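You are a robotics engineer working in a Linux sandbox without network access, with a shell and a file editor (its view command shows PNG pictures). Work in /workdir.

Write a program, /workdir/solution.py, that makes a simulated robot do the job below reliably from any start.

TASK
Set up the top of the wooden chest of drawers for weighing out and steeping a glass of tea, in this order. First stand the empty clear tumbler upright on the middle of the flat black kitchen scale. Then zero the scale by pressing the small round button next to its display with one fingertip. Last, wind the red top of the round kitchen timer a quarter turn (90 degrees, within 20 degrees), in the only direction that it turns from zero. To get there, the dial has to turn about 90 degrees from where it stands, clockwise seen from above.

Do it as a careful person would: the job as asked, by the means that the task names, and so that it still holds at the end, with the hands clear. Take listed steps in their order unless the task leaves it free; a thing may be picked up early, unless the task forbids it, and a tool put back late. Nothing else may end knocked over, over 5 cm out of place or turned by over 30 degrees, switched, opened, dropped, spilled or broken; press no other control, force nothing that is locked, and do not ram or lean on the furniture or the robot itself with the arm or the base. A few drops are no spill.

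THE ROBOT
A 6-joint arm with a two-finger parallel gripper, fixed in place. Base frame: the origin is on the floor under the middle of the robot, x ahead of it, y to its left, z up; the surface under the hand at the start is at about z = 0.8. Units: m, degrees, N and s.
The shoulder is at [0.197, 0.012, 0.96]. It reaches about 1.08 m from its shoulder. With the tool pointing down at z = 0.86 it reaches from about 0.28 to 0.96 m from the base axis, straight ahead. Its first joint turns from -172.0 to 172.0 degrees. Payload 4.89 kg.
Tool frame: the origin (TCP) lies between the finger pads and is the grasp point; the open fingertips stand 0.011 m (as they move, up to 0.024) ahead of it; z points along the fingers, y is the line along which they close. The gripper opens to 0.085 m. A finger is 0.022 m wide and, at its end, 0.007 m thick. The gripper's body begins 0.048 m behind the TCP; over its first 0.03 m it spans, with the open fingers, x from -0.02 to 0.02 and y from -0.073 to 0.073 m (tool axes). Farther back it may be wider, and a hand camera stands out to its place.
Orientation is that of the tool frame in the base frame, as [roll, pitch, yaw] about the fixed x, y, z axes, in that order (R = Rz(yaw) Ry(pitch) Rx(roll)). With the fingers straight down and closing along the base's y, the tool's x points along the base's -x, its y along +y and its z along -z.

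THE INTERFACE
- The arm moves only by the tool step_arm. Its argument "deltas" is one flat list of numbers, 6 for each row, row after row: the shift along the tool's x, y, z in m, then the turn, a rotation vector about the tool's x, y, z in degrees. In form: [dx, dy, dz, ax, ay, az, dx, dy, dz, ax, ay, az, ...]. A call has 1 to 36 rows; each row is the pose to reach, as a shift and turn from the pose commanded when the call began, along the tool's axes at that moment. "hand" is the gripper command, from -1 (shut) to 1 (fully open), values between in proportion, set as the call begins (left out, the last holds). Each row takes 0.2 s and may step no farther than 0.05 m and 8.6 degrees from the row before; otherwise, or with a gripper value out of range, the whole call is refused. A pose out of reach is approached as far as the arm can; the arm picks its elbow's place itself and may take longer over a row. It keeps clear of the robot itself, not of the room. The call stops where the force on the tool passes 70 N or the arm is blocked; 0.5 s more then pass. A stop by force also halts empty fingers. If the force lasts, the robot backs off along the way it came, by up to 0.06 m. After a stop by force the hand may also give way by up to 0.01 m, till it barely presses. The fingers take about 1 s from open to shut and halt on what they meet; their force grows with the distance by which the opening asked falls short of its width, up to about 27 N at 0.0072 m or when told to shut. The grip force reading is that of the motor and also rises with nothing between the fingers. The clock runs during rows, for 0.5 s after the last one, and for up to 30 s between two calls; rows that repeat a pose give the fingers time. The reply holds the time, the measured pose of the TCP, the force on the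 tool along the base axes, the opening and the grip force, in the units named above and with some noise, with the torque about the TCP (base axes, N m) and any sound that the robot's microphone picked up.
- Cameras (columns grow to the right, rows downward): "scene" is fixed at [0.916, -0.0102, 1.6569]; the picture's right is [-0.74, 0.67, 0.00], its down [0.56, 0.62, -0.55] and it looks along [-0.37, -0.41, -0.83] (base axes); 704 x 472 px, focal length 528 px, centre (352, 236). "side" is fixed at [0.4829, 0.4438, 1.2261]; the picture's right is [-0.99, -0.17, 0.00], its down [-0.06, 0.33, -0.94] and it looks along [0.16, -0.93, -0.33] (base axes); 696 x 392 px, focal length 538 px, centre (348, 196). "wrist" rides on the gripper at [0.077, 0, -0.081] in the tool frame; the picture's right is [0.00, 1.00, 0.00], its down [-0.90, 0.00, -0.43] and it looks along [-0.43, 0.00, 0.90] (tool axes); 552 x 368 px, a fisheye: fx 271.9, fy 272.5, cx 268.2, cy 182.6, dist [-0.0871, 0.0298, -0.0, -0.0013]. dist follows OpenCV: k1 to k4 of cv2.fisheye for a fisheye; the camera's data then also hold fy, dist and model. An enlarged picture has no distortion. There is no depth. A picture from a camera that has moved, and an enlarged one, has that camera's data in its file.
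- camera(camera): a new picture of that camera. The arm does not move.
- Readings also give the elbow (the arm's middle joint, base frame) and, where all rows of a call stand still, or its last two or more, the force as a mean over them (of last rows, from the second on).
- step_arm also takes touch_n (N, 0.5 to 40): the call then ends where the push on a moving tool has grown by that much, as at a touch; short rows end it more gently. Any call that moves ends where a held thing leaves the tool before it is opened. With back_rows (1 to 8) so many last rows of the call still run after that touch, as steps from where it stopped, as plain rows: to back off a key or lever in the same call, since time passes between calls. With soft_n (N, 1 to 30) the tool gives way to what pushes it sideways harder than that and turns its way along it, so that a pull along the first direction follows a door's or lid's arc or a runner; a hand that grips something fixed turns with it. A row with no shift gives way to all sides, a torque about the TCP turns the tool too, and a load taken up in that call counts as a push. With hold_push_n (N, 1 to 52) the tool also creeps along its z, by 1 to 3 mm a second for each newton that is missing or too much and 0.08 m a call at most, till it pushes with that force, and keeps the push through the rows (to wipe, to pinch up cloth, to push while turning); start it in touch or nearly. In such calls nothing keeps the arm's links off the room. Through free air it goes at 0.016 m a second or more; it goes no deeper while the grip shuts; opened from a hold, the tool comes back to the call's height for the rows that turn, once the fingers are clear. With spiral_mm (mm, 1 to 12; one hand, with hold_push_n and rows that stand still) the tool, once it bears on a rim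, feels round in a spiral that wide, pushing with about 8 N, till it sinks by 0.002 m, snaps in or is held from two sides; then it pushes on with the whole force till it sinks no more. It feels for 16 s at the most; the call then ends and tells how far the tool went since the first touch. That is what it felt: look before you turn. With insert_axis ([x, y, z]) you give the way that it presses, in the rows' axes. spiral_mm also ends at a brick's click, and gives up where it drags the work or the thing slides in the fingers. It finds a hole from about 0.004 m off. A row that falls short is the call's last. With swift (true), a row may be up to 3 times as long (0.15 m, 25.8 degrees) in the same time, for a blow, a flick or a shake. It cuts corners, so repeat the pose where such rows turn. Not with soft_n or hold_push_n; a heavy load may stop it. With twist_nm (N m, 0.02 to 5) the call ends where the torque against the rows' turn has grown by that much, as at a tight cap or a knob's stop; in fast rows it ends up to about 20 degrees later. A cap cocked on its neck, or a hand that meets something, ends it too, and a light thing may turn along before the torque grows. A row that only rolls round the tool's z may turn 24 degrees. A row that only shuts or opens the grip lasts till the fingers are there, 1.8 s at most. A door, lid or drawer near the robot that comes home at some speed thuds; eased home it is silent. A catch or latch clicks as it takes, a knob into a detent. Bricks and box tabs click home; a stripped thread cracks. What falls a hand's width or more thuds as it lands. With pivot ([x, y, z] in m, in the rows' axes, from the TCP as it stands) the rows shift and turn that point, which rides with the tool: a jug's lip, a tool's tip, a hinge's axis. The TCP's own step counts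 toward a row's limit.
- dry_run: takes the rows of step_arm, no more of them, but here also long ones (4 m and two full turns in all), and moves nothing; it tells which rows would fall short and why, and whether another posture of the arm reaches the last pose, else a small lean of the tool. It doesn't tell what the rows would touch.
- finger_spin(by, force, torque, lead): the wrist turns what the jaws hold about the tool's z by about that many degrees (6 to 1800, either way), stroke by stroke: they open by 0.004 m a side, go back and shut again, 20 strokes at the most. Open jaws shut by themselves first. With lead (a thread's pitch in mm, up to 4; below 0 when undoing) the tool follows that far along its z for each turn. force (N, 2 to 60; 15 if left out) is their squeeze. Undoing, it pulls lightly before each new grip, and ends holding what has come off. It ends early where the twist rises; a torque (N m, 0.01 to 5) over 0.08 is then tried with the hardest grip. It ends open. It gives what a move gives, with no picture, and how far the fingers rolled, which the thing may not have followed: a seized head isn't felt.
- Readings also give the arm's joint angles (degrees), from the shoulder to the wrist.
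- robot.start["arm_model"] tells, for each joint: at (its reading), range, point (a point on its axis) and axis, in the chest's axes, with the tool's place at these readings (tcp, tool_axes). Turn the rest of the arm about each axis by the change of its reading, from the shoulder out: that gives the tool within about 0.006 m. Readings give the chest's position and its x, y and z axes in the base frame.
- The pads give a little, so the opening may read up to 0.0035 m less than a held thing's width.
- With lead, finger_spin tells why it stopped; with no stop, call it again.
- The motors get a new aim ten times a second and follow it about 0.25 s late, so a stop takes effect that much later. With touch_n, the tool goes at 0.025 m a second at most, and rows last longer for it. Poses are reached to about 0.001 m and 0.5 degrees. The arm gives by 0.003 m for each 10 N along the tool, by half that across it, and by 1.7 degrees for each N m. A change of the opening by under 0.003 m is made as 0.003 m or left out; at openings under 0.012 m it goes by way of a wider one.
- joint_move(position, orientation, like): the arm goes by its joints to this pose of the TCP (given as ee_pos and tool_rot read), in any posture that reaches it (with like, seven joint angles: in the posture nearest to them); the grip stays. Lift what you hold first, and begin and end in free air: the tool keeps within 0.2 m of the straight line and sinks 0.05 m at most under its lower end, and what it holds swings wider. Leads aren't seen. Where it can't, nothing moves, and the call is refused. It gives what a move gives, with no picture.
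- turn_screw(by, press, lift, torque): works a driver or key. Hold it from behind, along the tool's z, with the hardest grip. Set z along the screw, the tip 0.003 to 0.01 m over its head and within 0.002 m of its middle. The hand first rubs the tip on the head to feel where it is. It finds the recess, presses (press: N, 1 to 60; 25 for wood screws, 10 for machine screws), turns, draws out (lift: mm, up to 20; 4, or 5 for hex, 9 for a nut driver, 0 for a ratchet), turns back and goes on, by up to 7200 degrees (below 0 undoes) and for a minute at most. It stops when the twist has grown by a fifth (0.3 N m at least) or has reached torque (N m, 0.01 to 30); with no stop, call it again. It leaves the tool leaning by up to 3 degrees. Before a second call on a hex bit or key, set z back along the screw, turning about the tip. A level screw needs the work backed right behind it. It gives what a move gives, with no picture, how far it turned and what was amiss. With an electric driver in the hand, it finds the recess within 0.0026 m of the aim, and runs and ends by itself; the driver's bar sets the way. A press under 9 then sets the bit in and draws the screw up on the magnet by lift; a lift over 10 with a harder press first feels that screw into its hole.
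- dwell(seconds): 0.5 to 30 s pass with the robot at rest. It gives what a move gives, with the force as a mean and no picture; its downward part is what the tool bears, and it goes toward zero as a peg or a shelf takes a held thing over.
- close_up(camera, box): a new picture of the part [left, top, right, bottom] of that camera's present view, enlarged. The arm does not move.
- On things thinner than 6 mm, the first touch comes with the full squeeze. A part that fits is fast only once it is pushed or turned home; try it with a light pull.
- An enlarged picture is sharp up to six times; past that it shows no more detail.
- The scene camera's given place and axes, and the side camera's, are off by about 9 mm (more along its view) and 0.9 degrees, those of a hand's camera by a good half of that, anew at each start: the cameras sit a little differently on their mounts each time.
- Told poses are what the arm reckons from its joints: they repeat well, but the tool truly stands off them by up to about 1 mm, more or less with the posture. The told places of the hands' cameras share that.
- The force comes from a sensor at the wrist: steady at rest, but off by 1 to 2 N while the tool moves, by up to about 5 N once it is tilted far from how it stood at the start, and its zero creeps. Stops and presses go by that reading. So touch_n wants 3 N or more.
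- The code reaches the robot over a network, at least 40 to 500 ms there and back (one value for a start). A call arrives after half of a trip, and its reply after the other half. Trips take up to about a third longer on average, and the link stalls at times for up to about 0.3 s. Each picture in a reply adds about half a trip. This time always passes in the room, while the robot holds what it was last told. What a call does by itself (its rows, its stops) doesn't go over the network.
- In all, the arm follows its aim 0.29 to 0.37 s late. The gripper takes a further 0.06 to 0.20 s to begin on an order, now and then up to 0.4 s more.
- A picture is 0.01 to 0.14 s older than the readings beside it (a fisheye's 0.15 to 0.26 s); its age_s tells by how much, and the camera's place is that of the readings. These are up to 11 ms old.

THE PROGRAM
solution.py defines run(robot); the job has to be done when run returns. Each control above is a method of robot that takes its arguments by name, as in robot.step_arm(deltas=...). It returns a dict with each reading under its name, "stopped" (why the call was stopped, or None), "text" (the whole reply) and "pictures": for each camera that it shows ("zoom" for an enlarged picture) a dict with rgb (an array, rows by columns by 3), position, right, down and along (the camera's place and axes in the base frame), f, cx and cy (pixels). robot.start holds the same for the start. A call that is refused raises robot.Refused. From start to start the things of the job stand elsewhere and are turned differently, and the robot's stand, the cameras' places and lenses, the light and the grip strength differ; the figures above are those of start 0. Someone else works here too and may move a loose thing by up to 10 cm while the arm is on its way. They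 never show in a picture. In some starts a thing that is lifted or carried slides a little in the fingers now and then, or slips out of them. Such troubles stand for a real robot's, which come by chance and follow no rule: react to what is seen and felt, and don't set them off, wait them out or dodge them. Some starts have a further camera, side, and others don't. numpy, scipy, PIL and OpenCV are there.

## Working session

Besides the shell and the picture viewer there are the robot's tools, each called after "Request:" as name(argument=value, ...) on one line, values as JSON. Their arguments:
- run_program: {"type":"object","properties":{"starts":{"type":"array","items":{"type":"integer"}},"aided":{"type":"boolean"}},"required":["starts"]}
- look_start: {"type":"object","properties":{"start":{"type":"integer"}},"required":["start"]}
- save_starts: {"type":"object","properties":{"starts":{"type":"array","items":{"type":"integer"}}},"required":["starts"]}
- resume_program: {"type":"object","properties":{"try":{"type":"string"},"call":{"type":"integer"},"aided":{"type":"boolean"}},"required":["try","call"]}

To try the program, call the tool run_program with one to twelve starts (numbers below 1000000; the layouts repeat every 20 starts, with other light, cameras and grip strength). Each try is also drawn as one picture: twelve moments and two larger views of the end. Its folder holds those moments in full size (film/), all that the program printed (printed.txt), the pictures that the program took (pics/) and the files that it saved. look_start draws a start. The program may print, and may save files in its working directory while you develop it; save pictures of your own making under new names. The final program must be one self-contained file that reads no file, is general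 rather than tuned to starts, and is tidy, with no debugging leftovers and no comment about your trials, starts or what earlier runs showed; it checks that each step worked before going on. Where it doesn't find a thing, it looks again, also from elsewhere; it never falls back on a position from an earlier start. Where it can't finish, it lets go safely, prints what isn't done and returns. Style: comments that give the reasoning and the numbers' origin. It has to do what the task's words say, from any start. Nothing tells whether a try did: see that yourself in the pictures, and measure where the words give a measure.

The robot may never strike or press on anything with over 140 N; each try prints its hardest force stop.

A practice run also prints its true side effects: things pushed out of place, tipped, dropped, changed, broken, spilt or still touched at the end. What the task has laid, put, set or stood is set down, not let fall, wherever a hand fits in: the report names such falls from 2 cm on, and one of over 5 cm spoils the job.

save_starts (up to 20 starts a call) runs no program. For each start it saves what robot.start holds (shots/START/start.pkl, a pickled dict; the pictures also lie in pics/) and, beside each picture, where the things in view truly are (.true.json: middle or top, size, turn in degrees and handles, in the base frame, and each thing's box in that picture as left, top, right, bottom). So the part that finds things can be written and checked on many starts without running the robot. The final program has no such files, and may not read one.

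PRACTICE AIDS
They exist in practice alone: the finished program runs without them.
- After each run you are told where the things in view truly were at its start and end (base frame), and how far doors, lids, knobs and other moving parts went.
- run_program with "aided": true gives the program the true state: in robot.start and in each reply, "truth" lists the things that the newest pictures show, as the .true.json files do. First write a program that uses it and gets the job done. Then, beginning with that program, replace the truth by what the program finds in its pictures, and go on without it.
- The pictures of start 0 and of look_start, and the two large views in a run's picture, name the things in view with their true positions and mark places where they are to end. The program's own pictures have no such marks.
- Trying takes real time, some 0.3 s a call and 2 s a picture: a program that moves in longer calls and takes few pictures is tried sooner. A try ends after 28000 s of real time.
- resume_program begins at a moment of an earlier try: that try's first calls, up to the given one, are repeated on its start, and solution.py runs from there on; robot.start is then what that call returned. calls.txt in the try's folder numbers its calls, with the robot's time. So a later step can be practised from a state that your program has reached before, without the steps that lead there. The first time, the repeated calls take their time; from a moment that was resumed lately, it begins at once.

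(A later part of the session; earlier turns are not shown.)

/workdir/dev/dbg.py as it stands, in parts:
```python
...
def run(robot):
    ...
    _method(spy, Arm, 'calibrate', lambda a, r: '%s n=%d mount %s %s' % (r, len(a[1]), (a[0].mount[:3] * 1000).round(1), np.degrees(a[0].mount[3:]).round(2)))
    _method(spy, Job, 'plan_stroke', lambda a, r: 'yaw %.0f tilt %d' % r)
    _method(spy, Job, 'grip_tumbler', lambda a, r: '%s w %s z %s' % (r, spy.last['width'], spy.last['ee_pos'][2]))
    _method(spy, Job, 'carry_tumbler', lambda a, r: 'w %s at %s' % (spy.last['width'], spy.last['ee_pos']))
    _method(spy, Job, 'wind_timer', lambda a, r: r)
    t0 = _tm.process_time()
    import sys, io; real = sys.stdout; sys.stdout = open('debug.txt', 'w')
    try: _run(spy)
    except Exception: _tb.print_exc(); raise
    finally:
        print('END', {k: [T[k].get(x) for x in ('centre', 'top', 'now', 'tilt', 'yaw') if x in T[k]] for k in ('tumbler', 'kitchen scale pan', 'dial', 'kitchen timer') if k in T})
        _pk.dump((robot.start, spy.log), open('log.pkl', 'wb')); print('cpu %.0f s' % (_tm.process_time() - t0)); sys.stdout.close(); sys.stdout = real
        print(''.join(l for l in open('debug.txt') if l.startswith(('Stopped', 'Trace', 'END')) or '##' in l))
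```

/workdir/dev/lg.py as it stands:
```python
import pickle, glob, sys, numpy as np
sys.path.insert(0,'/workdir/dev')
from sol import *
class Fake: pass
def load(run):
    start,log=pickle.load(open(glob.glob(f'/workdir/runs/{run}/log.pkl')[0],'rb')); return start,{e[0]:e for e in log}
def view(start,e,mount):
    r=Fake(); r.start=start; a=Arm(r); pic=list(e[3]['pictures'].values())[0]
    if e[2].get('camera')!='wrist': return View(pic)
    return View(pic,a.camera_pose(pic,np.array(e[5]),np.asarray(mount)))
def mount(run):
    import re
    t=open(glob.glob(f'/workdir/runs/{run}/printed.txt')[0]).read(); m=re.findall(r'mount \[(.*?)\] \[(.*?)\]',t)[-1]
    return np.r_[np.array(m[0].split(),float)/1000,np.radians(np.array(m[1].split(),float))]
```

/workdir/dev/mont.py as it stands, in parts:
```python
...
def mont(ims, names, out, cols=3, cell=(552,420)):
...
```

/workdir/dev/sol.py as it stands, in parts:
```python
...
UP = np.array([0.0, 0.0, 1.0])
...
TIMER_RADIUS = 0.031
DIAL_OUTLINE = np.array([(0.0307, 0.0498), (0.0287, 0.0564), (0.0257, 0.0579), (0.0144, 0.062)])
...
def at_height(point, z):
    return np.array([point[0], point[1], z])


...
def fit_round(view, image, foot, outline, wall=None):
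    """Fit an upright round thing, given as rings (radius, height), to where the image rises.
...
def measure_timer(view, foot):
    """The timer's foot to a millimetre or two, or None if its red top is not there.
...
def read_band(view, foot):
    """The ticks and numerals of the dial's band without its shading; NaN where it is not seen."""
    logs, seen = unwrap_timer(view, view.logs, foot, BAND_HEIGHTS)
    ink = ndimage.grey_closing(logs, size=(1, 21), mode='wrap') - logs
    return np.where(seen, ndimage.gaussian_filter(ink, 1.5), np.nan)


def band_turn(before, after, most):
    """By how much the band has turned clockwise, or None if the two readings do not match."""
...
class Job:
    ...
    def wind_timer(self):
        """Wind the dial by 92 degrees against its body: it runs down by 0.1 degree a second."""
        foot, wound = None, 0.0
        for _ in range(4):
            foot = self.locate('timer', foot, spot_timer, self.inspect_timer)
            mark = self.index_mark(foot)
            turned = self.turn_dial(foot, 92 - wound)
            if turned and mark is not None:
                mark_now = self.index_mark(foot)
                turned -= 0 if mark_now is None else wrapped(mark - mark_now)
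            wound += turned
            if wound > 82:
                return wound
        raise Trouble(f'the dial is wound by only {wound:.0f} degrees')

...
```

Request:
run_program(starts=[20,21,22,25,26,27], aided=true)

```text
start 20: the program crashed; ended at 57 s after 27 calls; force stops 0; side effects: glass is still touched; picture: runs/013_start20/film.png
truly, at the start (base frame, m): tumbler middle [0.589, -0.305, 0.846], turned -71.0 degrees; kitchen scale pan top [0.753, -0.231, 0.818], turned -135.0 degrees; kitchen scale tare button middle [0.641, -0.196, 0.819], slid to -0.0 (shut 0.0, open 0.002); dial middle [0.942, -0.376, 0.848], turned to 0.0 degrees (shut 0.0, open 355.0); kitchen scale middle [0.74, -0.218, 0.809], turned -135.0 degrees
truly, at the end (base frame, m): tumbler middle [0.589, -0.304, 0.846], turned -71.0 degrees; kitchen scale pan top [0.753, -0.231, 0.818], turned -135.0 degrees; kitchen scale tare button middle [0.641, -0.196, 0.819], slid to -0.0 (shut 0.0, open 0.002); dial middle [0.942, -0.376, 0.848], turned to 0.0 degrees (shut 0.0, open 355.0); kitchen scale middle [0.74, -0.218, 0.809], turned -135.0 degrees; rubber stamp middle [0.726, -0.459, 0.839], turned -135.0 degrees; ink pad middle [0.627, -0.529, 0.808], turned -135.0 degrees; top chest drawer middle [0.436, -0.507, 0.679], slid to 0.0 (shut 0.0, open 0.343); kitchen timer middle [0.942, -0.376, 0.817], turned 36.0 degrees; index card middle [0.495, -0.707, 0.8], turned -45.0 degrees; microfibre cloth middle [0.317, -0.623, 0.803], its own corners [[0.313, -0.44, 0.803], [0.139, -0.62, 0.803], [0.319, -0.797, 0.803], [0.492, -0.617, 0.804]], 100% lying open; second chest drawer middle [0.436, -0.506, 0.514], slid to 0.0 (shut 0.0, open 0.343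)
truly, parts that move: kitchen scale tare button slides from 0 (shut) to 2 (open) mm: -0 at the start, -0 to -0 on the way, -0 at the end; dial turns from 0 (shut) to 355 (open) degrees: 0 at the start, 0 to 0 on the way, 0 at the end; top chest drawer slides from 0 (shut) to 343 (open) mm: 0 at the start, 0 to 0 on the way, 0 at the end; second chest drawer slides from 0 (shut) to 343 (open) mm: 0 at the start, 0 to 0 on the way, 0 at the end
nd_tumbler
    if self.grip_tumbler():
       ~~~~~~~~~~~~~~~~~^^
  File "solution.py", line 1002, in g
    r = f(*a, **k); print('[%d] t=%.0f %s: %s' % (spy.n, spy.last['time_s'], name, show(a, r))); return r
  File "solution.py", line 766, in grip_tumbler
    arm.grip(0)
    ~~~~~~~~^^^
  File "solution.py", line 524, in grip
    self.reading = self.robot.step_arm(deltas=[0.0] * 6, hand=2 * opening / FULL_OPENING - 1)
                   ~~~~~~~~~~~~~~~~~~~^^^^^^^^^^^^^^^^^^^^^^^^^^^^^^^^^^^^^^^^^^^^^^^^^^^^^^^
  File "solution.py", line 985, in call
    r = getattr(s._r, name)(**kw); s.n += 1; s._truth(r)
                                             ~~~~~~~~^^^
  File "solution.py", line 978, in _truth
    rel = c - np.array(r['ee_pos']); d = rel - getattr(s, 'rel', rel); s.rel = rel
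                                         ~~~~^~~~~~~~~~~~~~~~~~~~~~~~
TypeError: unsupported operand type(s) for -: 'float' and 'function'
END {'tumbler': [[0.589, -0.305, 0.846], 0, -71.0], 'kitchen scale pan': [[0.753, -0.231, 0.818], -135.0], 'dial': [[0.942, -0.376, 0.848], 0.0], 'kitchen timer': [[0.942, -0.376, 0.817], 0, 36.0]}

Traceback (most recent call last):
  File "solution.py", line 1036, in run
    try: _run(spy)
         ~~~~^^^^^
  File "solution.py", line 956, in run
    step()
    ~~~~^^
  File "solution.py", line 743, in stand_tumbler
    if self.grip_tumbler():
       ~~~~~~~~~~~~~~~~~^^
  File "solution.py", line 1002, in g
    r = f(*a, **k); print('[%d] t=%.0f %s: %s' % (spy.n, spy.last['time_s'], name, show(a, r))); return r
  File "solution.py", line 766, in grip_tumbler
    arm.grip(0)
    ~~~~~~~~^^^
  File "solution.py", line 524, in grip
    self.reading = self.robot.step_arm(deltas=[0.0] * 6, hand=2 * opening / FULL_OPENING - 1)
                   ~~~~~~~~~~~~~~~~~~~^^^^^^^^^^^^^^^^^^^^^^^^^^^^^^^^^^^^^^^^^^^^^^^^^^^^^^^
  File "solution.py", line 985, in call
    r = getattr(s._r, name)(**kw); s.n += 1; s._truth(r)
                                             ~~~~~~~~^^^
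  File "solution.py", line 978, in _truth
    rel = c - np.array(r['ee_pos']); d = rel - getattr(s, 'rel', rel); s.rel = rel
                                         ~~~~^~~~~~~~~~~~~~~~~~~~~~~~
TypeError: unsupported operand type(s) for -: 'float' and 'function'

start 21: the program crashed; ended at 49 s after 27 calls; force stops 0; side effects: glass is still touched; picture: runs/013_start21/film.png
truly, at the start (base frame, m): tumbler middle [0.433, -0.362, 0.846], turned -127.0 degrees; kitchen scale pan top [0.627, -0.286, 0.818], turned -135.0 degrees; kitchen scale tare button middle [0.515, -0.252, 0.819], slid to -0.0 (shut 0.0, open 0.002); dial middle [0.827, -0.318, 0.848], turned to 0.0 degrees (shut 0.0, open 355.0); microfibre cloth middle [0.246, -0.623, 0.803], its own corners [[0.242, -0.44, 0.803], [0.069, -0.62, 0.803], [0.248, -0.797, 0.803], [0.421, -0.617, 0.804]], 100% lying open; ink pad middle [0.501, -0.585, 0.808], turned -135.0 degrees; index card middle [0.424, -0.707, 0.8], turned -45.0 degrees; lid middle [0.19, -0.925, 1.01], turned -45.0 degrees; coaster middle [0.324, -0.833, 0.803], turned -45.0 degrees; top chest drawer middle [0.365, -0.507, 0.679], slid to 0.0 (shut 0.0, open 0.343); rubber stamp middle [0.6, -0.514, 0.839], turned -135.0 degrees
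truly, at the end (base frame, m): tumbler middle [0.433, -0.362, 0.846], turned -127.0 degrees; kitchen scale pan top [0.627, -0.286, 0.818], turned -135.0 degrees; kitchen scale tare button middle [0.515, -0.252, 0.819], slid to -0.0 (shut 0.0, open 0.002); dial middle [0.827, -0.318, 0.848], turned to 0.0 degrees (shut 0.0, open 355.0); kitchen scale middle [0.614, -0.274, 0.809], turned -135.0 degrees; ink pad middle [0.501, -0.585, 0.808], turned -135.0 degrees; rubber stamp middle [0.6, -0.514, 0.839], turned -135.0 degrees; top chest drawer middle [0.365, -0.507, 0.679], slid to 0.0 (shut 0.0, open 0.343); microfibre cloth middle [0.246, -0.623, 0.803], its own corners [[0.242, -0.44, 0.803], [0.069, -0.62, 0.803], [0.248, -0.797, 0.803], [0.421, -0.617, 0.804]], 100% lying open; index card middle [0.424, -0.707, 0.8], turned -45.0 degrees; second chest drawer middle [0.365, -0.506, 0.514], slid to 0.0 (shut 0.0, open 0.343); kitchen timer middle [0.827, -0.318, 0.817], turned -162.0 degrees
truly, parts that move: kitchen scale tare button slides from 0 (shut) to 2 (open) mm: -0 at the start, -0 to -0 on the way, -0 at the end; dial turns from 0 (shut) to 355 (open) degrees: 0 at the start, 0 to 0 on the way, 0 at the end; top chest drawer slides from 0 (shut) to 343 (open) mm: 0 at the start, 0 to 0 on the way, 0 at the end; second chest drawer slides from 0 (shut) to 343 (open) mm: 0 at the start, 0 to 0 on the way, 0 at the end
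tumbler
    if self.grip_tumbler():
       ~~~~~~~~~~~~~~~~~^^
  File "solution.py", line 1002, in g
    r = f(*a, **k); print('[%d] t=%.0f %s: %s' % (spy.n, spy.last['time_s'], name, show(a, r))); return r
  File "solution.py", line 766, in grip_tumbler
    arm.grip(0)
    ~~~~~~~~^^^
  File "solution.py", line 524, in grip
    self.reading = self.robot.step_arm(deltas=[0.0] * 6, hand=2 * opening / FULL_OPENING - 1)
                   ~~~~~~~~~~~~~~~~~~~^^^^^^^^^^^^^^^^^^^^^^^^^^^^^^^^^^^^^^^^^^^^^^^^^^^^^^^
  File "solution.py", line 985, in call
    r = getattr(s._r, name)(**kw); s.n += 1; s._truth(r)
                                             ~~~~~~~~^^^
  File "solution.py", line 978, in _truth
    rel = c - np.array(r['ee_pos']); d = rel - getattr(s, 'rel', rel); s.rel = rel
                                         ~~~~^~~~~~~~~~~~~~~~~~~~~~~~
TypeError: unsupported operand type(s) for -: 'float' and 'function'
END {'tumbler': [[0.433, -0.362, 0.846], 0, -127.0], 'kitchen scale pan': [[0.627, -0.286, 0.818], -135.0], 'dial': [[0.827, -0.318, 0.848], 0.0], 'kitchen timer': [[0.827, -0.318, 0.817], 0, -162.0]}

Traceback (most recent call last):
  File "solution.py", line 1036, in run
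    try: _run(spy)
         ~~~~^^^^^
  File "solution.py", line 956, in run
    step()
    ~~~~^^
  File "solution.py", line 743, in stand_tumbler
    if self.grip_tumbler():
       ~~~~~~~~~~~~~~~~~^^
  File "solution.py", line 1002, in g
    r = f(*a, **k); print('[%d] t=%.0f %s: %s' % (spy.n, spy.last['time_s'], name, show(a, r))); return r
  File "solution.py", line 766, in grip_tumbler
    arm.grip(0)
    ~~~~~~~~^^^
  File "solution.py", line 524, in grip
    self.reading = self.robot.step_arm(deltas=[0.0] * 6, hand=2 * opening / FULL_OPENING - 1)
                   ~~~~~~~~~~~~~~~~~~~^^^^^^^^^^^^^^^^^^^^^^^^^^^^^^^^^^^^^^^^^^^^^^^^^^^^^^^
  File "solution.py", line 985, in call
    r = getattr(s._r, name)(**kw); s.n += 1; s._truth(r)
                                             ~~~~~~~~^^^
  File "solution.py", line 978, in _truth
    rel = c - np.array(r['ee_pos']); d = rel - getattr(s, 'rel', rel); s.rel = rel
                                         ~~~~^~~~~~~~~~~~~~~~~~~~~~~~
TypeError: unsupported operand type(s) for -: 'float' and 'function'

start 22: the program crashed; ended at 64 s after 32 calls; force stops 0; side effects: glass is still touched; picture: runs/013_start22/film.png
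truly, at the start (base frame, m): tumbler middle [0.446, -0.475, 0.846], turned -1.0 degrees; kitchen scale pan top [0.727, -0.26, 0.818], turned -135.0 degrees; kitchen scale tare button middle [0.615, -0.225, 0.819], slid to -0.0 (shut 0.0, open 0.002); dial middle [0.813, -0.417, 0.848], turned to 0.0 degrees (shut 0.0, open 355.0)
truly, at the end (base frame, m): tumbler middle [0.445, -0.475, 0.846], turned -1.0 degrees; kitchen scale pan top [0.727, -0.26, 0.818], turned -135.0 degrees; kitchen scale tare button middle [0.615, -0.225, 0.819], slid to -0.0 (shut 0.0, open 0.002); dial middle [0.813, -0.417, 0.848], turned to 0.0 degrees (shut 0.0, open 355.0); ink pad middle [0.601, -0.558, 0.808], turned -135.0 degrees; top chest drawer middle [0.401, -0.471, 0.679], slid to 0.0 (shut 0.0, open 0.343); index card middle [0.46, -0.672, 0.8], turned -45.0 degrees; microfibre cloth middle [0.282, -0.588, 0.803], its own corners [[0.277, -0.405, 0.803], [0.104, -0.584, 0.803], [0.284, -0.761, 0.803], [0.457, -0.582, 0.804]], 100% lying open; rubber stamp middle [0.7, -0.488, 0.839], turned -135.0 degrees; coaster middle [0.36, -0.797, 0.803], turned -45.0 degrees; kitchen scale middle [0.714, -0.247, 0.809], turned -135.0 degrees; kitchen timer middle [0.813, -0.417, 0.817], turned -43.0 degrees
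truly, parts that move: kitchen scale tare button slides from 0 (shut) to 2 (open) mm: -0 at the start, -0 to -0 on the way, -0 at the end; dial turns from 0 (shut) to 355 (open) degrees: 0 at the start, 0 to 0 on the way, 0 at the end; top chest drawer slides from 0 (shut) to 343 (open) mm: 0 at the start, 0 to 0 on the way, 0 at the end
and_tumbler
    if self.grip_tumbler():
       ~~~~~~~~~~~~~~~~~^^
  File "solution.py", line 1002, in g
    r = f(*a, **k); print('[%d] t=%.0f %s: %s' % (spy.n, spy.last['time_s'], name, show(a, r))); return r
  File "solution.py", line 766, in grip_tumbler
    arm.grip(0)
    ~~~~~~~~^^^
  File "solution.py", line 524, in grip
    self.reading = self.robot.step_arm(deltas=[0.0] * 6, hand=2 * opening / FULL_OPENING - 1)
                   ~~~~~~~~~~~~~~~~~~~^^^^^^^^^^^^^^^^^^^^^^^^^^^^^^^^^^^^^^^^^^^^^^^^^^^^^^^
  File "solution.py", line 985, in call
    r = getattr(s._r, name)(**kw); s.n += 1; s._truth(r)
                                             ~~~~~~~~^^^
  File "solution.py", line 978, in _truth
    rel = c - np.array(r['ee_pos']); d = rel - getattr(s, 'rel', rel); s.rel = rel
                                         ~~~~^~~~~~~~~~~~~~~~~~~~~~~~
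TypeError: unsupported operand type(s) for -: 'float' and 'function'
END {'tumbler': [[0.446, -0.475, 0.846], 0, -1.0], 'kitchen scale pan': [[0.727, -0.26, 0.818], -135.0], 'dial': [[0.813, -0.417, 0.848], 0.0], 'kitchen timer': [[0.813, -0.417, 0.817], 0, -43.0]}

Traceback (most recent call last):
  File "solution.py", line 1036, in run
    try: _run(spy)
         ~~~~^^^^^
  File "solution.py", line 956, in run
    step()
    ~~~~^^
  File "solution.py", line 743, in stand_tumbler
    if self.grip_tumbler():
       ~~~~~~~~~~~~~~~~~^^
  File "solution.py", line 1002, in g
    r = f(*a, **k); print('[%d] t=%.0f %s: %s' % (spy.n, spy.last['time_s'], name, show(a, r))); return r
  File "solution.py", line 766, in grip_tumbler
    arm.grip(0)
    ~~~~~~~~^^^
  File "solution.py", line 524, in grip
    self.reading = self.robot.step_arm(deltas=[0.0] * 6, hand=2 * opening / FULL_OPENING - 1)
                   ~~~~~~~~~~~~~~~~~~~^^^^^^^^^^^^^^^^^^^^^^^^^^^^^^^^^^^^^^^^^^^^^^^^^^^^^^^
  File "solution.py", line 985, in call
    r = getattr(s._r, name)(**kw); s.n += 1; s._truth(r)
                                             ~~~~~~~~^^^
  File "solution.py", line 978, in _truth
    rel = c - np.array(r['ee_pos']); d = rel - getattr(s, 'rel', rel); s.rel = rel
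                                         ~~~~^~~~~~~~~~~~~~~~~~~~~~~~
TypeError: unsupported operand type(s) for -: 'float' and 'function'

start 25: the program crashed; ended at 48 s after 27 calls; force stops 0; side effects: glass is still touched; picture: runs/013_start25/film.png
truly, at the start (base frame, m): tumbler middle [0.488, -0.246, 0.846], turned 106.0 degrees; kitchen scale pan top [0.648, -0.181, 0.818], turned -135.0 degrees; kitchen scale tare button middle [0.535, -0.146, 0.819], slid to -0.0 (shut 0.0, open 0.002); dial middle [0.771, -0.274, 0.848], turned to 0.0 degrees (shut 0.0, open 355.0); kitchen scale middle [0.635, -0.168, 0.809], turned -135.0 degrees
truly, at the end (base frame, m): tumbler middle [0.488, -0.246, 0.846], turned 106.0 degrees; kitchen scale pan top [0.648, -0.181, 0.818], turned -135.0 degrees; kitchen scale tare button middle [0.535, -0.146, 0.819], slid to -0.0 (shut 0.0, open 0.002); dial middle [0.771, -0.274, 0.848], turned to 0.0 degrees (shut 0.0, open 355.0); kitchen scale middle [0.635, -0.168, 0.809], turned -135.0 degrees; rubber stamp middle [0.621, -0.408, 0.839], turned -135.0 degrees; ink pad middle [0.522, -0.479, 0.808], turned -135.0 degrees; kitchen timer middle [0.771, -0.274, 0.817], turned -166.0 degrees; top chest drawer middle [0.401, -0.471, 0.679], slid to 0.0 (shut 0.0, open 0.343); microfibre cloth middle [0.282, -0.588, 0.803], its own corners [[0.277, -0.405, 0.803], [0.104, -0.584, 0.803], [0.284, -0.761, 0.803], [0.457, -0.582, 0.804]], 100% lying open; second chest drawer middle [0.4, -0.471, 0.514], slid to 0.0 (shut 0.0, open 0.343); index card middle [0.46, -0.672, 0.8], turned -45.0 degrees
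truly, parts that move: kitchen scale tare button slides from 0 (shut) to 2 (open) mm: -0 at the start, -0 to -0 on the way, -0 at the end; dial turns from 0 (shut) to 355 (open) degrees: 0 at the start, 0 to 0 on the way, 0 at the end; top chest drawer slides from 0 (shut) to 343 (open) mm: 0 at the start, 0 to 0 on the way, 0 at the end; second chest drawer slides from 0 (shut) to 343 (open) mm: 0 at the start, 0 to 0 on the way, 0 at the end
_tumbler
    if self.grip_tumbler():
       ~~~~~~~~~~~~~~~~~^^
  File "solution.py", line 1002, in g
    r = f(*a, **k); print('[%d] t=%.0f %s: %s' % (spy.n, spy.last['time_s'], name, show(a, r))); return r
  File "solution.py", line 766, in grip_tumbler
    arm.grip(0)
    ~~~~~~~~^^^
  File "solution.py", line 524, in grip
    self.reading = self.robot.step_arm(deltas=[0.0] * 6, hand=2 * opening / FULL_OPENING - 1)
                   ~~~~~~~~~~~~~~~~~~~^^^^^^^^^^^^^^^^^^^^^^^^^^^^^^^^^^^^^^^^^^^^^^^^^^^^^^^
  File "solution.py", line 985, in call
    r = getattr(s._r, name)(**kw); s.n += 1; s._truth(r)
                                             ~~~~~~~~^^^
  File "solution.py", line 978, in _truth
    rel = c - np.array(r['ee_pos']); d = rel - getattr(s, 'rel', rel); s.rel = rel
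                                         ~~~~^~~~~~~~~~~~~~~~~~~~~~~~
TypeError: unsupported operand type(s) for -: 'float' and 'function'
END {'tumbler': [[0.488, -0.246, 0.846], 0, 106.0], 'kitchen scale pan': [[0.648, -0.181, 0.818], -135.0], 'dial': [[0.771, -0.274, 0.848], 0.0], 'kitchen timer': [[0.771, -0.274, 0.817], 0, -166.0]}

Traceback (most recent call last):
  File "solution.py", line 1036, in run
    try: _run(spy)
         ~~~~^^^^^
  File "solution.py", line 956, in run
    step()
    ~~~~^^
  File "solution.py", line 743, in stand_tumbler
    if self.grip_tumbler():
       ~~~~~~~~~~~~~~~~~^^
  File "solution.py", line 1002, in g
    r = f(*a, **k); print('[%d] t=%.0f %s: %s' % (spy.n, spy.last['time_s'], name, show(a, r))); return r
  File "solution.py", line 766, in grip_tumbler
    arm.grip(0)
    ~~~~~~~~^^^
  File "solution.py", line 524, in grip
    self.reading = self.robot.step_arm(deltas=[0.0] * 6, hand=2 * opening / FULL_OPENING - 1)
                   ~~~~~~~~~~~~~~~~~~~^^^^^^^^^^^^^^^^^^^^^^^^^^^^^^^^^^^^^^^^^^^^^^^^^^^^^^^
  File "solution.py", line 985, in call
    r = getattr(s._r, name)(**kw); s.n += 1; s._truth(r)
                                             ~~~~~~~~^^^
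  File "solution.py", line 978, in _truth
    rel = c - np.array(r['ee_pos']); d = rel - getattr(s, 'rel', rel); s.rel = rel
                                         ~~~~^~~~~~~~~~~~~~~~~~~~~~~~
TypeError: unsupported operand type(s) for -: 'float' and 'function'

start 26: the program crashed; ended at 42 s after 27 calls; force stops 0; side effects: glass is still touched; picture: runs/013_start26/film.png
truly, at the start (base frame, m): tumbler middle [0.503, -0.351, 0.846], turned -63.0 degrees; kitchen scale pan top [0.749, -0.211, 0.818], turned -135.0 degrees; kitchen scale tare button middle [0.636, -0.177, 0.819], slid to -0.0 (shut 0.0, open 0.002); dial middle [0.662, -0.342, 0.848], turned to 0.0 degrees (shut 0.0, open 355.0); kitchen scale middle [0.736, -0.198, 0.809], turned -135.0 degrees; kitchen timer middle [0.662, -0.342, 0.817], turned -59.0 degrees
truly, at the end (base frame, m): tumbler middle [0.503, -0.351, 0.846], turned -63.0 degrees; kitchen scale pan top [0.749, -0.211, 0.818], turned -135.0 degrees; kitchen scale tare button middle [0.636, -0.177, 0.819], slid to -0.0 (shut 0.0, open 0.002); dial middle [0.662, -0.342, 0.848], turned to 0.0 degrees (shut 0.0, open 355.0); kitchen timer middle [0.662, -0.342, 0.817], turned -59.0 degrees; ink pad middle [0.623, -0.509, 0.808], turned -135.0 degrees; top chest drawer middle [0.436, -0.436, 0.679], slid to 0.0 (shut 0.0, open 0.343); rubber stamp middle [0.722, -0.439, 0.839], turned -135.0 degrees; microfibre cloth middle [0.317, -0.552, 0.803], its own corners [[0.313, -0.369, 0.803], [0.139, -0.549, 0.803], [0.319, -0.726, 0.803], [0.492, -0.546, 0.804]], 100% lying open; kitchen scale middle [0.736, -0.198, 0.809], turned -135.0 degrees; index card middle [0.495, -0.636, 0.8], turned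 -45.0 degrees; second chest drawer middle [0.436, -0.435, 0.514], slid to 0.0 (shut 0.0, open 0.343); coaster middle [0.395, -0.762, 0.803], turned -45.0 degrees
truly, parts that move: kitchen scale tare button slides from 0 (shut) to 2 (open) mm: -0 at the start, -0 to -0 on the way, -0 at the end; dial turns from 0 (shut) to 355 (open) degrees: 0 at the start, 0 to 0 on the way, 0 at the end; top chest drawer slides from 0 (shut) to 343 (open) mm: 0 at the start, 0 to 0 on the way, 0 at the end; second chest drawer slides from 0 (shut) to 343 (open) mm: 0 at the start, 0 to 0 on the way, 0 at the end
d_tumbler
    if self.grip_tumbler():
       ~~~~~~~~~~~~~~~~~^^
  File "solution.py", line 1002, in g
    r = f(*a, **k); print('[%d] t=%.0f %s: %s' % (spy.n, spy.last['time_s'], name, show(a, r))); return r
  File "solution.py", line 766, in grip_tumbler
    arm.grip(0)
    ~~~~~~~~^^^
  File "solution.py", line 524, in grip
    self.reading = self.robot.step_arm(deltas=[0.0] * 6, hand=2 * opening / FULL_OPENING - 1)
                   ~~~~~~~~~~~~~~~~~~~^^^^^^^^^^^^^^^^^^^^^^^^^^^^^^^^^^^^^^^^^^^^^^^^^^^^^^^
  File "solution.py", line 985, in call
    r = getattr(s._r, name)(**kw); s.n += 1; s._truth(r)
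                                             ~~~~~~~~^^^
  File "solution.py", line 978, in _truth
    rel = c - np.array(r['ee_pos']); d = rel - getattr(s, 'rel', rel); s.rel = rel
                                         ~~~~^~~~~~~~~~~~~~~~~~~~~~~~
TypeError: unsupported operand type(s) for -: 'float' and 'function'
END {'tumbler': [[0.503, -0.351, 0.846], 0, -63.0], 'kitchen scale pan': [[0.749, -0.211, 0.818], -135.0], 'dial': [[0.662, -0.342, 0.848], 0.0], 'kitchen timer': [[0.662, -0.342, 0.817], 0, -59.0]}

Traceback (most recent call last):
  File "solution.py", line 1036, in run
    try: _run(spy)
         ~~~~^^^^^
  File "solution.py", line 956, in run
    step()
    ~~~~^^
  File "solution.py", line 743, in stand_tumbler
    if self.grip_tumbler():
       ~~~~~~~~~~~~~~~~~^^
  File "solution.py", line 1002, in g
    r = f(*a, **k); print('[%d] t=%.0f %s: %s' % (spy.n, spy.last['time_s'], name, show(a, r))); return r
  File "solution.py", line 766, in grip_tumbler
    arm.grip(0)
    ~~~~~~~~^^^
  File "solution.py", line 524, in grip
    self.reading = self.robot.step_arm(deltas=[0.0] * 6, hand=2 * opening / FULL_OPENING - 1)
                   ~~~~~~~~~~~~~~~~~~~^^^^^^^^^^^^^^^^^^^^^^^^^^^^^^^^^^^^^^^^^^^^^^^^^^^^^^^
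  File "solution.py", line 985, in call
    r = getattr(s._r, name)(**kw); s.n += 1; s._truth(r)
                                             ~~~~~~~~^^^
  File "solution.py", line 978, in _truth
    rel = c - np.array(r['ee_pos']); d = rel - getattr(s, 'rel', rel); s.rel = rel
                                         ~~~~^~~~~~~~~~~~~~~~~~~~~~~~
TypeError: unsupported operand type(s) for -: 'float' and 'function'

start 27: the program crashed; ended at 44 s after 27 calls; force stops 0; side effects: glass is still touched; picture: runs/013_start27/film.png
truly, at the start (base frame, m): tumbler middle [0.512, -0.201, 0.846], turned -134.0 degrees; kitchen scale pan top [0.714, -0.2, 0.818], turned -135.0 degrees; kitchen scale tare button middle [0.601, -0.165, 0.819], slid to -0.0 (shut 0.0, open 0.002); dial middle [0.912, -0.336, 0.848], turned to 0.0 degrees (shut 0.0, open 355.0); kitchen scale middle [0.701, -0.187, 0.809], turned -135.0 degrees; rubber stamp middle [0.687, -0.428, 0.839], turned -135.0 degrees
truly, at the end (base frame, m): tumbler middle [0.512, -0.2, 0.846], turned -134.0 degrees; kitchen scale pan top [0.714, -0.2, 0.818], turned -135.0 degrees; kitchen scale tare button middle [0.601, -0.165, 0.819], slid to -0.0 (shut 0.0, open 0.002); dial middle [0.912, -0.336, 0.848], turned to 0.0 degrees (shut 0.0, open 355.0); kitchen scale middle [0.701, -0.187, 0.809], turned -135.0 degrees; rubber stamp middle [0.687, -0.428, 0.839], turned -135.0 degrees; ink pad middle [0.588, -0.498, 0.808], turned -135.0 degrees; top chest drawer middle [0.401, -0.471, 0.679], slid to 0.0 (shut 0.0, open 0.343); kitchen timer middle [0.912, -0.336, 0.817], turned -134.0 degrees
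truly, parts that move: kitchen scale tare button slides from 0 (shut) to 2 (open) mm: -0 at the start, -0 to -0 on the way, -0 at the end; dial turns from 0 (shut) to 355 (open) degrees: 0 at the start, 0 to 0 on the way, 0 at the end; top chest drawer slides from 0 (shut) to 343 (open) mm: 0 at the start, 0 to 0 on the way, 0 at the end
d_tumbler
    if self.grip_tumbler():
       ~~~~~~~~~~~~~~~~~^^
  File "solution.py", line 1002, in g
    r = f(*a, **k); print('[%d] t=%.0f %s: %s' % (spy.n, spy.last['time_s'], name, show(a, r))); return r
  File "solution.py", line 766, in grip_tumbler
    arm.grip(0)
    ~~~~~~~~^^^
  File "solution.py", line 524, in grip
    self.reading = self.robot.step_arm(deltas=[0.0] * 6, hand=2 * opening / FULL_OPENING - 1)
                   ~~~~~~~~~~~~~~~~~~~^^^^^^^^^^^^^^^^^^^^^^^^^^^^^^^^^^^^^^^^^^^^^^^^^^^^^^^
  File "solution.py", line 985, in call
    r = getattr(s._r, name)(**kw); s.n += 1; s._truth(r)
                                             ~~~~~~~~^^^
  File "solution.py", line 978, in _truth
    rel = c - np.array(r['ee_pos']); d = rel - getattr(s, 'rel', rel); s.rel = rel
                                         ~~~~^~~~~~~~~~~~~~~~~~~~~~~~
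TypeError: unsupported operand type(s) for -: 'float' and 'function'
END {'tumbler': [[0.512, -0.201, 0.846], 0, -134.0], 'kitchen scale pan': [[0.714, -0.2, 0.818], -135.0], 'dial': [[0.912, -0.336, 0.848], 0.0], 'kitchen timer': [[0.912, -0.336, 0.817], 0, -134.0]}

Traceback (most recent call last):
  File "solution.py", line 1036, in run
    try: _run(spy)
         ~~~~^^^^^
  File "solution.py", line 956, in run
    step()
    ~~~~^^
  File "solution.py", line 743, in stand_tumbler
    if self.grip_tumbler():
       ~~~~~~~~~~~~~~~~~^^
  File "solution.py", line 1002, in g
    r = f(*a, **k); print('[%d] t=%.0f %s: %s' % (spy.n, spy.last['time_s'], name, show(a, r))); return r
  File "solution.py", line 766, in grip_tumbler
    arm.grip(0)
    ~~~~~~~~^^^
  File "solution.py", line 524, in grip
    self.reading = self.robot.step_arm(deltas=[0.0] * 6, hand=2 * opening / FULL_OPENING - 1)
                   ~~~~~~~~~~~~~~~~~~~^^^^^^^^^^^^^^^^^^^^^^^^^^^^^^^^^^^^^^^^^^^^^^^^^^^^^^^
  File "solution.py", line 985, in call
    r = getattr(s._r, name)(**kw); s.n += 1; s._truth(r)
                                             ~~~~~~~~^^^
  File "solution.py", line 978, in _truth
    rel = c - np.array(r['ee_pos']); d = rel - getattr(s, 'rel', rel); s.rel = rel
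                                         ~~~~^~~~~~~~~~~~~~~~~~~~~~~~
TypeError: unsupported operand type(s) for -: 'float' and 'function'
```

```bash
cd /workdir; python3 - <<'E'
s=open('dev/dbg.py').read()
s=s.replace("d = rel - getattr(s, 'rel', rel); s.rel = rel","d = rel - s.__dict__.get('rel', rel); s.rel = rel")
s=s.replace("except Exception: _tb.print_exc(); raise","except Exception as ex: _tb.print_exc(file=sys.stdout); print('## CRASH', repr(ex))")
open('dev/dbg.py','w').write(s)
E
cat dev/sol.py dev/dbg.py > solution.py
```

```text
(no output)
```

Request:
run_program(starts=[20], aided=true)

```text
start 20: the program ran to its end; ended at 216 s after 115 calls; force stops 0; side effects: none; picture: runs/014_start20/film.png
truly, at the start (base frame, m): tumbler middle [0.589, -0.305, 0.846], turned -71.0 degrees; kitchen scale pan top [0.753, -0.231, 0.818], turned -135.0 degrees; kitchen scale tare button middle [0.641, -0.196, 0.819], slid to -0.0 (shut 0.0, open 0.002); dial middle [0.942, -0.376, 0.848], turned to 0.0 degrees (shut 0.0, open 355.0); kitchen scale middle [0.74, -0.218, 0.809], turned -135.0 degrees
truly, at the end (base frame, m): tumbler middle [0.753, -0.229, 0.864], turned -70.0 degrees; kitchen scale pan top [0.753, -0.231, 0.818], turned -135.0 degrees; kitchen scale tare button middle [0.641, -0.196, 0.819], slid to -0.0 (shut 0.0, open 0.002); dial middle [0.944, -0.374, 0.848], turned to 82.2 degrees (shut 0.0, open 355.0); kitchen timer middle [0.944, -0.374, 0.817], turned 33.0 degrees; rubber stamp middle [0.726, -0.459, 0.839], turned -135.0 degrees; kitchen scale middle [0.74, -0.218, 0.809], turned -135.0 degrees; ink pad middle [0.627, -0.529, 0.808], turned -135.0 degrees
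truly, parts that move: kitchen scale tare button slides from 0 (shut) to 2 (open) mm: -0 at the start, -0 to 1.6 on the way, -0 at the end; dial turns from 0 (shut) to 355 (open) degrees: 0 at the start, 0 to 83.5 on the way, 82.2 at the end; top chest drawer slides from 0 (shut) to 343 (open) mm: 0 at the start, 0 to 0 on the way, 0 at the end; second chest drawer slides from 0 (shut) to 343 (open) mm: 0 at the start, 0 to 0 on the way, 0 at the end
END {'tumbler': [[0.753, -0.229, 0.864], 0, -70.0], 'kitchen scale pan': [[0.753, -0.231, 0.818], -135.0], 'dial': [[0.944, -0.374, 0.848], 82.3], 'kitchen timer': [[0.944, -0.374, 0.817], 0, 33.0]}
```

```bash
cd /workdir; sed -n '/Done: zero/,$p' runs/014_start20/debug.txt | cut -c1-200
```

```text
Done: zero the scale.
  [50] fit_round: err fwd 1.3 lat 0.7 excess 0.1 share 1.00
  [50] find_wall: [-44.806   0.958]
  [52] fit_round: err fwd 0.4 lat 0.9 excess -0.1 share 1.00
  [53] find_mark: None body yaw 36.0
    [54] t=112 [0.9424, -0.2674, 0.9884] w 0.0852 F [0.7, -0.9, -0.4] ['out of reach, approached as far as the arm can: row 13 (row 13: joint 3 at its end (1 is at the shoulder); sho']
  [55] fit_round: err fwd 1.1 lat -0.2 excess 0.1 share 1.00
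  [56] find_mark: None body yaw 36.0
[60] t=112 plan_stroke: yaw -32 tilt 20
  [64] fit_round: err fwd 0.2 lat 0.7 excess 0.4 share 0.77
  [66] fit_round: err fwd 2.0 lat 1.3 excess 1.0 share 0.48
[75] t=145 stroke_dial: push [6.0, 8.8] z 0.861 w 0.0617 grip 38.0
  [78] fit_round: err fwd 2.0 lat 1.7 excess 1.0 share 0.47
  [78] band_turn: 27.0 of 25.0; true dial 23.3 body 35.0 [(27.0, 0.83), (32.5, 0.36), (21.0, 0.28)]
[87] t=166 stroke_dial: push [5.9, 8.9] z 0.8605 w 0.0612 grip 37.8
  [90] fit_round: err fwd 2.7 lat 0.6 excess 1.0 share 0.47
  [90] band_turn: 26.0 of 25.0; true dial 47.0 body 34.0 [(26.0, 0.93), (21.5, 0.46), (-6.5, -0.01)]
[97] t=184 stroke_dial: push [6.1] z 0.8608 w 0.0619 grip 37.6
  [100] fit_round: err fwd 2.3 lat 1.1 excess 1.0 share 0.49
  [100] band_turn: 26.0 of 25.0; true dial 70.2 body 34.0 [(26.0, 0.78), (20.5, 0.32), (-7.0, -0.06)]
[109] t=206 stroke_dial: push [5.9, 8.6] z 0.8609 w 0.0617 grip 38.7
  [112] fit_round: err fwd 2.2 lat 0.9 excess 1.0 share 0.47
  [112] band_turn: 14.5 of 14.0; true dial 82.9 body 33.0 [(14.5, 0.88), (21.0, 0.29), (-5.5, -0.17)]
[115] t=216 wind_timer: 93.5
Done: wind the timer.
END {'tumbler': [[0.753, -0.229, 0.864], 0, -70.0], 'kitchen scale pan': [[0.753, -0.231, 0.818], -135.0], 'dial': [[0.944, -0.374, 0.848], 82.3], 'kitchen timer': [[0.944, -0.374, 0.817], 0, 33.0]}
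cpu 10 s
```

```bash
cd /workdir; python3 - <<'E'
s=open('dev/sol.py').read()
s=s.replace('''    """The ticks and numerals of the dial's band without its shading; NaN where it is not seen."""
''','''    """The ticks and numerals of the dial's band without its shading; NaN where it is not seen."""
    # From so close, a millimetre of depth stretches the band, so the depth is taken from its size.
    foot, excess, _ = fit_round(view, -view.redness, foot, DIAL_OUTLINE)
    foot = foot + (view.position - foot - DIAL_OUTLINE[0, 1] * UP) * excess / (TIMER_RADIUS + excess)
''')
open('dev/sol.py','w').write(s)
E
cat > dev/t11.py <<'E'
import sys, re; sys.path.insert(0,'dev')
from lg import *; import sol; from mont import mont
ims=[]
for run in sys.argv[1:]:
    start,L=load(run); f=glob.glob(f'runs/{run}/debug.txt') or glob.glob(f'runs/{run}/printed.txt'); t=open(f[0]).read()
    m=re.findall(r'calibrate: (\S+) n=\d mount \[(.*?)\] \[(.*?)\]',t)[-1]; top=float(m[0])-0.0185; m=np.r_[np.array(m[1].split(),float)/1000,np.radians(np.array(m[2].split(),float))]
    cs=[int(c) for c in re.findall(r'\[(\d+)\] band_turn',t)]; cs=[max(int(c) for c in re.findall(r'\[(\d+)\] fit_round',t) if int(c)<cs[0])]+cs
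    prev=None; o=[]
    for c in cs:
        v=view(start,L[c],m); th=L[c][4]; foot=measure_timer(v,at_height(th['dial']['centre'],top)); b=read_band(v,foot); ang=th['dial']['now']-th['kitchen timer']['yaw']
        if prev: o.append((band_turn(prev[0],b,27),round(ang-prev[1],1)))
        prev=(b,ang); k=np.isfinite(b[0]); ims.append(np.nan_to_num(255-np.roll(b,0,1)[::-1]*400,nan=128).clip(0,255).astype(np.uint8)[:,100:460])
    print(run,[(float(a),b) for a,b in o],'sum',sum(a for a,b in o),round(sum(b for a,b in o),1))
mont([np.dstack([i]*3) for i in ims[:10]],range(10),'pics/a.png',2,(720,66))
E
python3 dev/t11.py 012_start28 014_start20
```

```text
012_start28 [(24.5, 24.4), (24.5, 23.8), (24.5, 25.1), (18.5, 18.1)] sum 92.0 91.4
014_start20 [(25.0, 24.3), (24.5, 24.7), (24.5, 23.2), (13.5, 13.7)] sum 87.5 85.9
```

```bash
cd /workdir; python3 - <<'E'
s=open('dev/sol.py').read()
s=s.replace("92 - wound","94 - wound").replace("Wind the dial by 92 degrees","Wind the dial by 94 degrees").replace("wound > 82","wound > 84")
open('dev/sol.py','w').write(s)
E
cat dev/sol.py dev/dbg.py > solution.py
```

```text
(no output)
```

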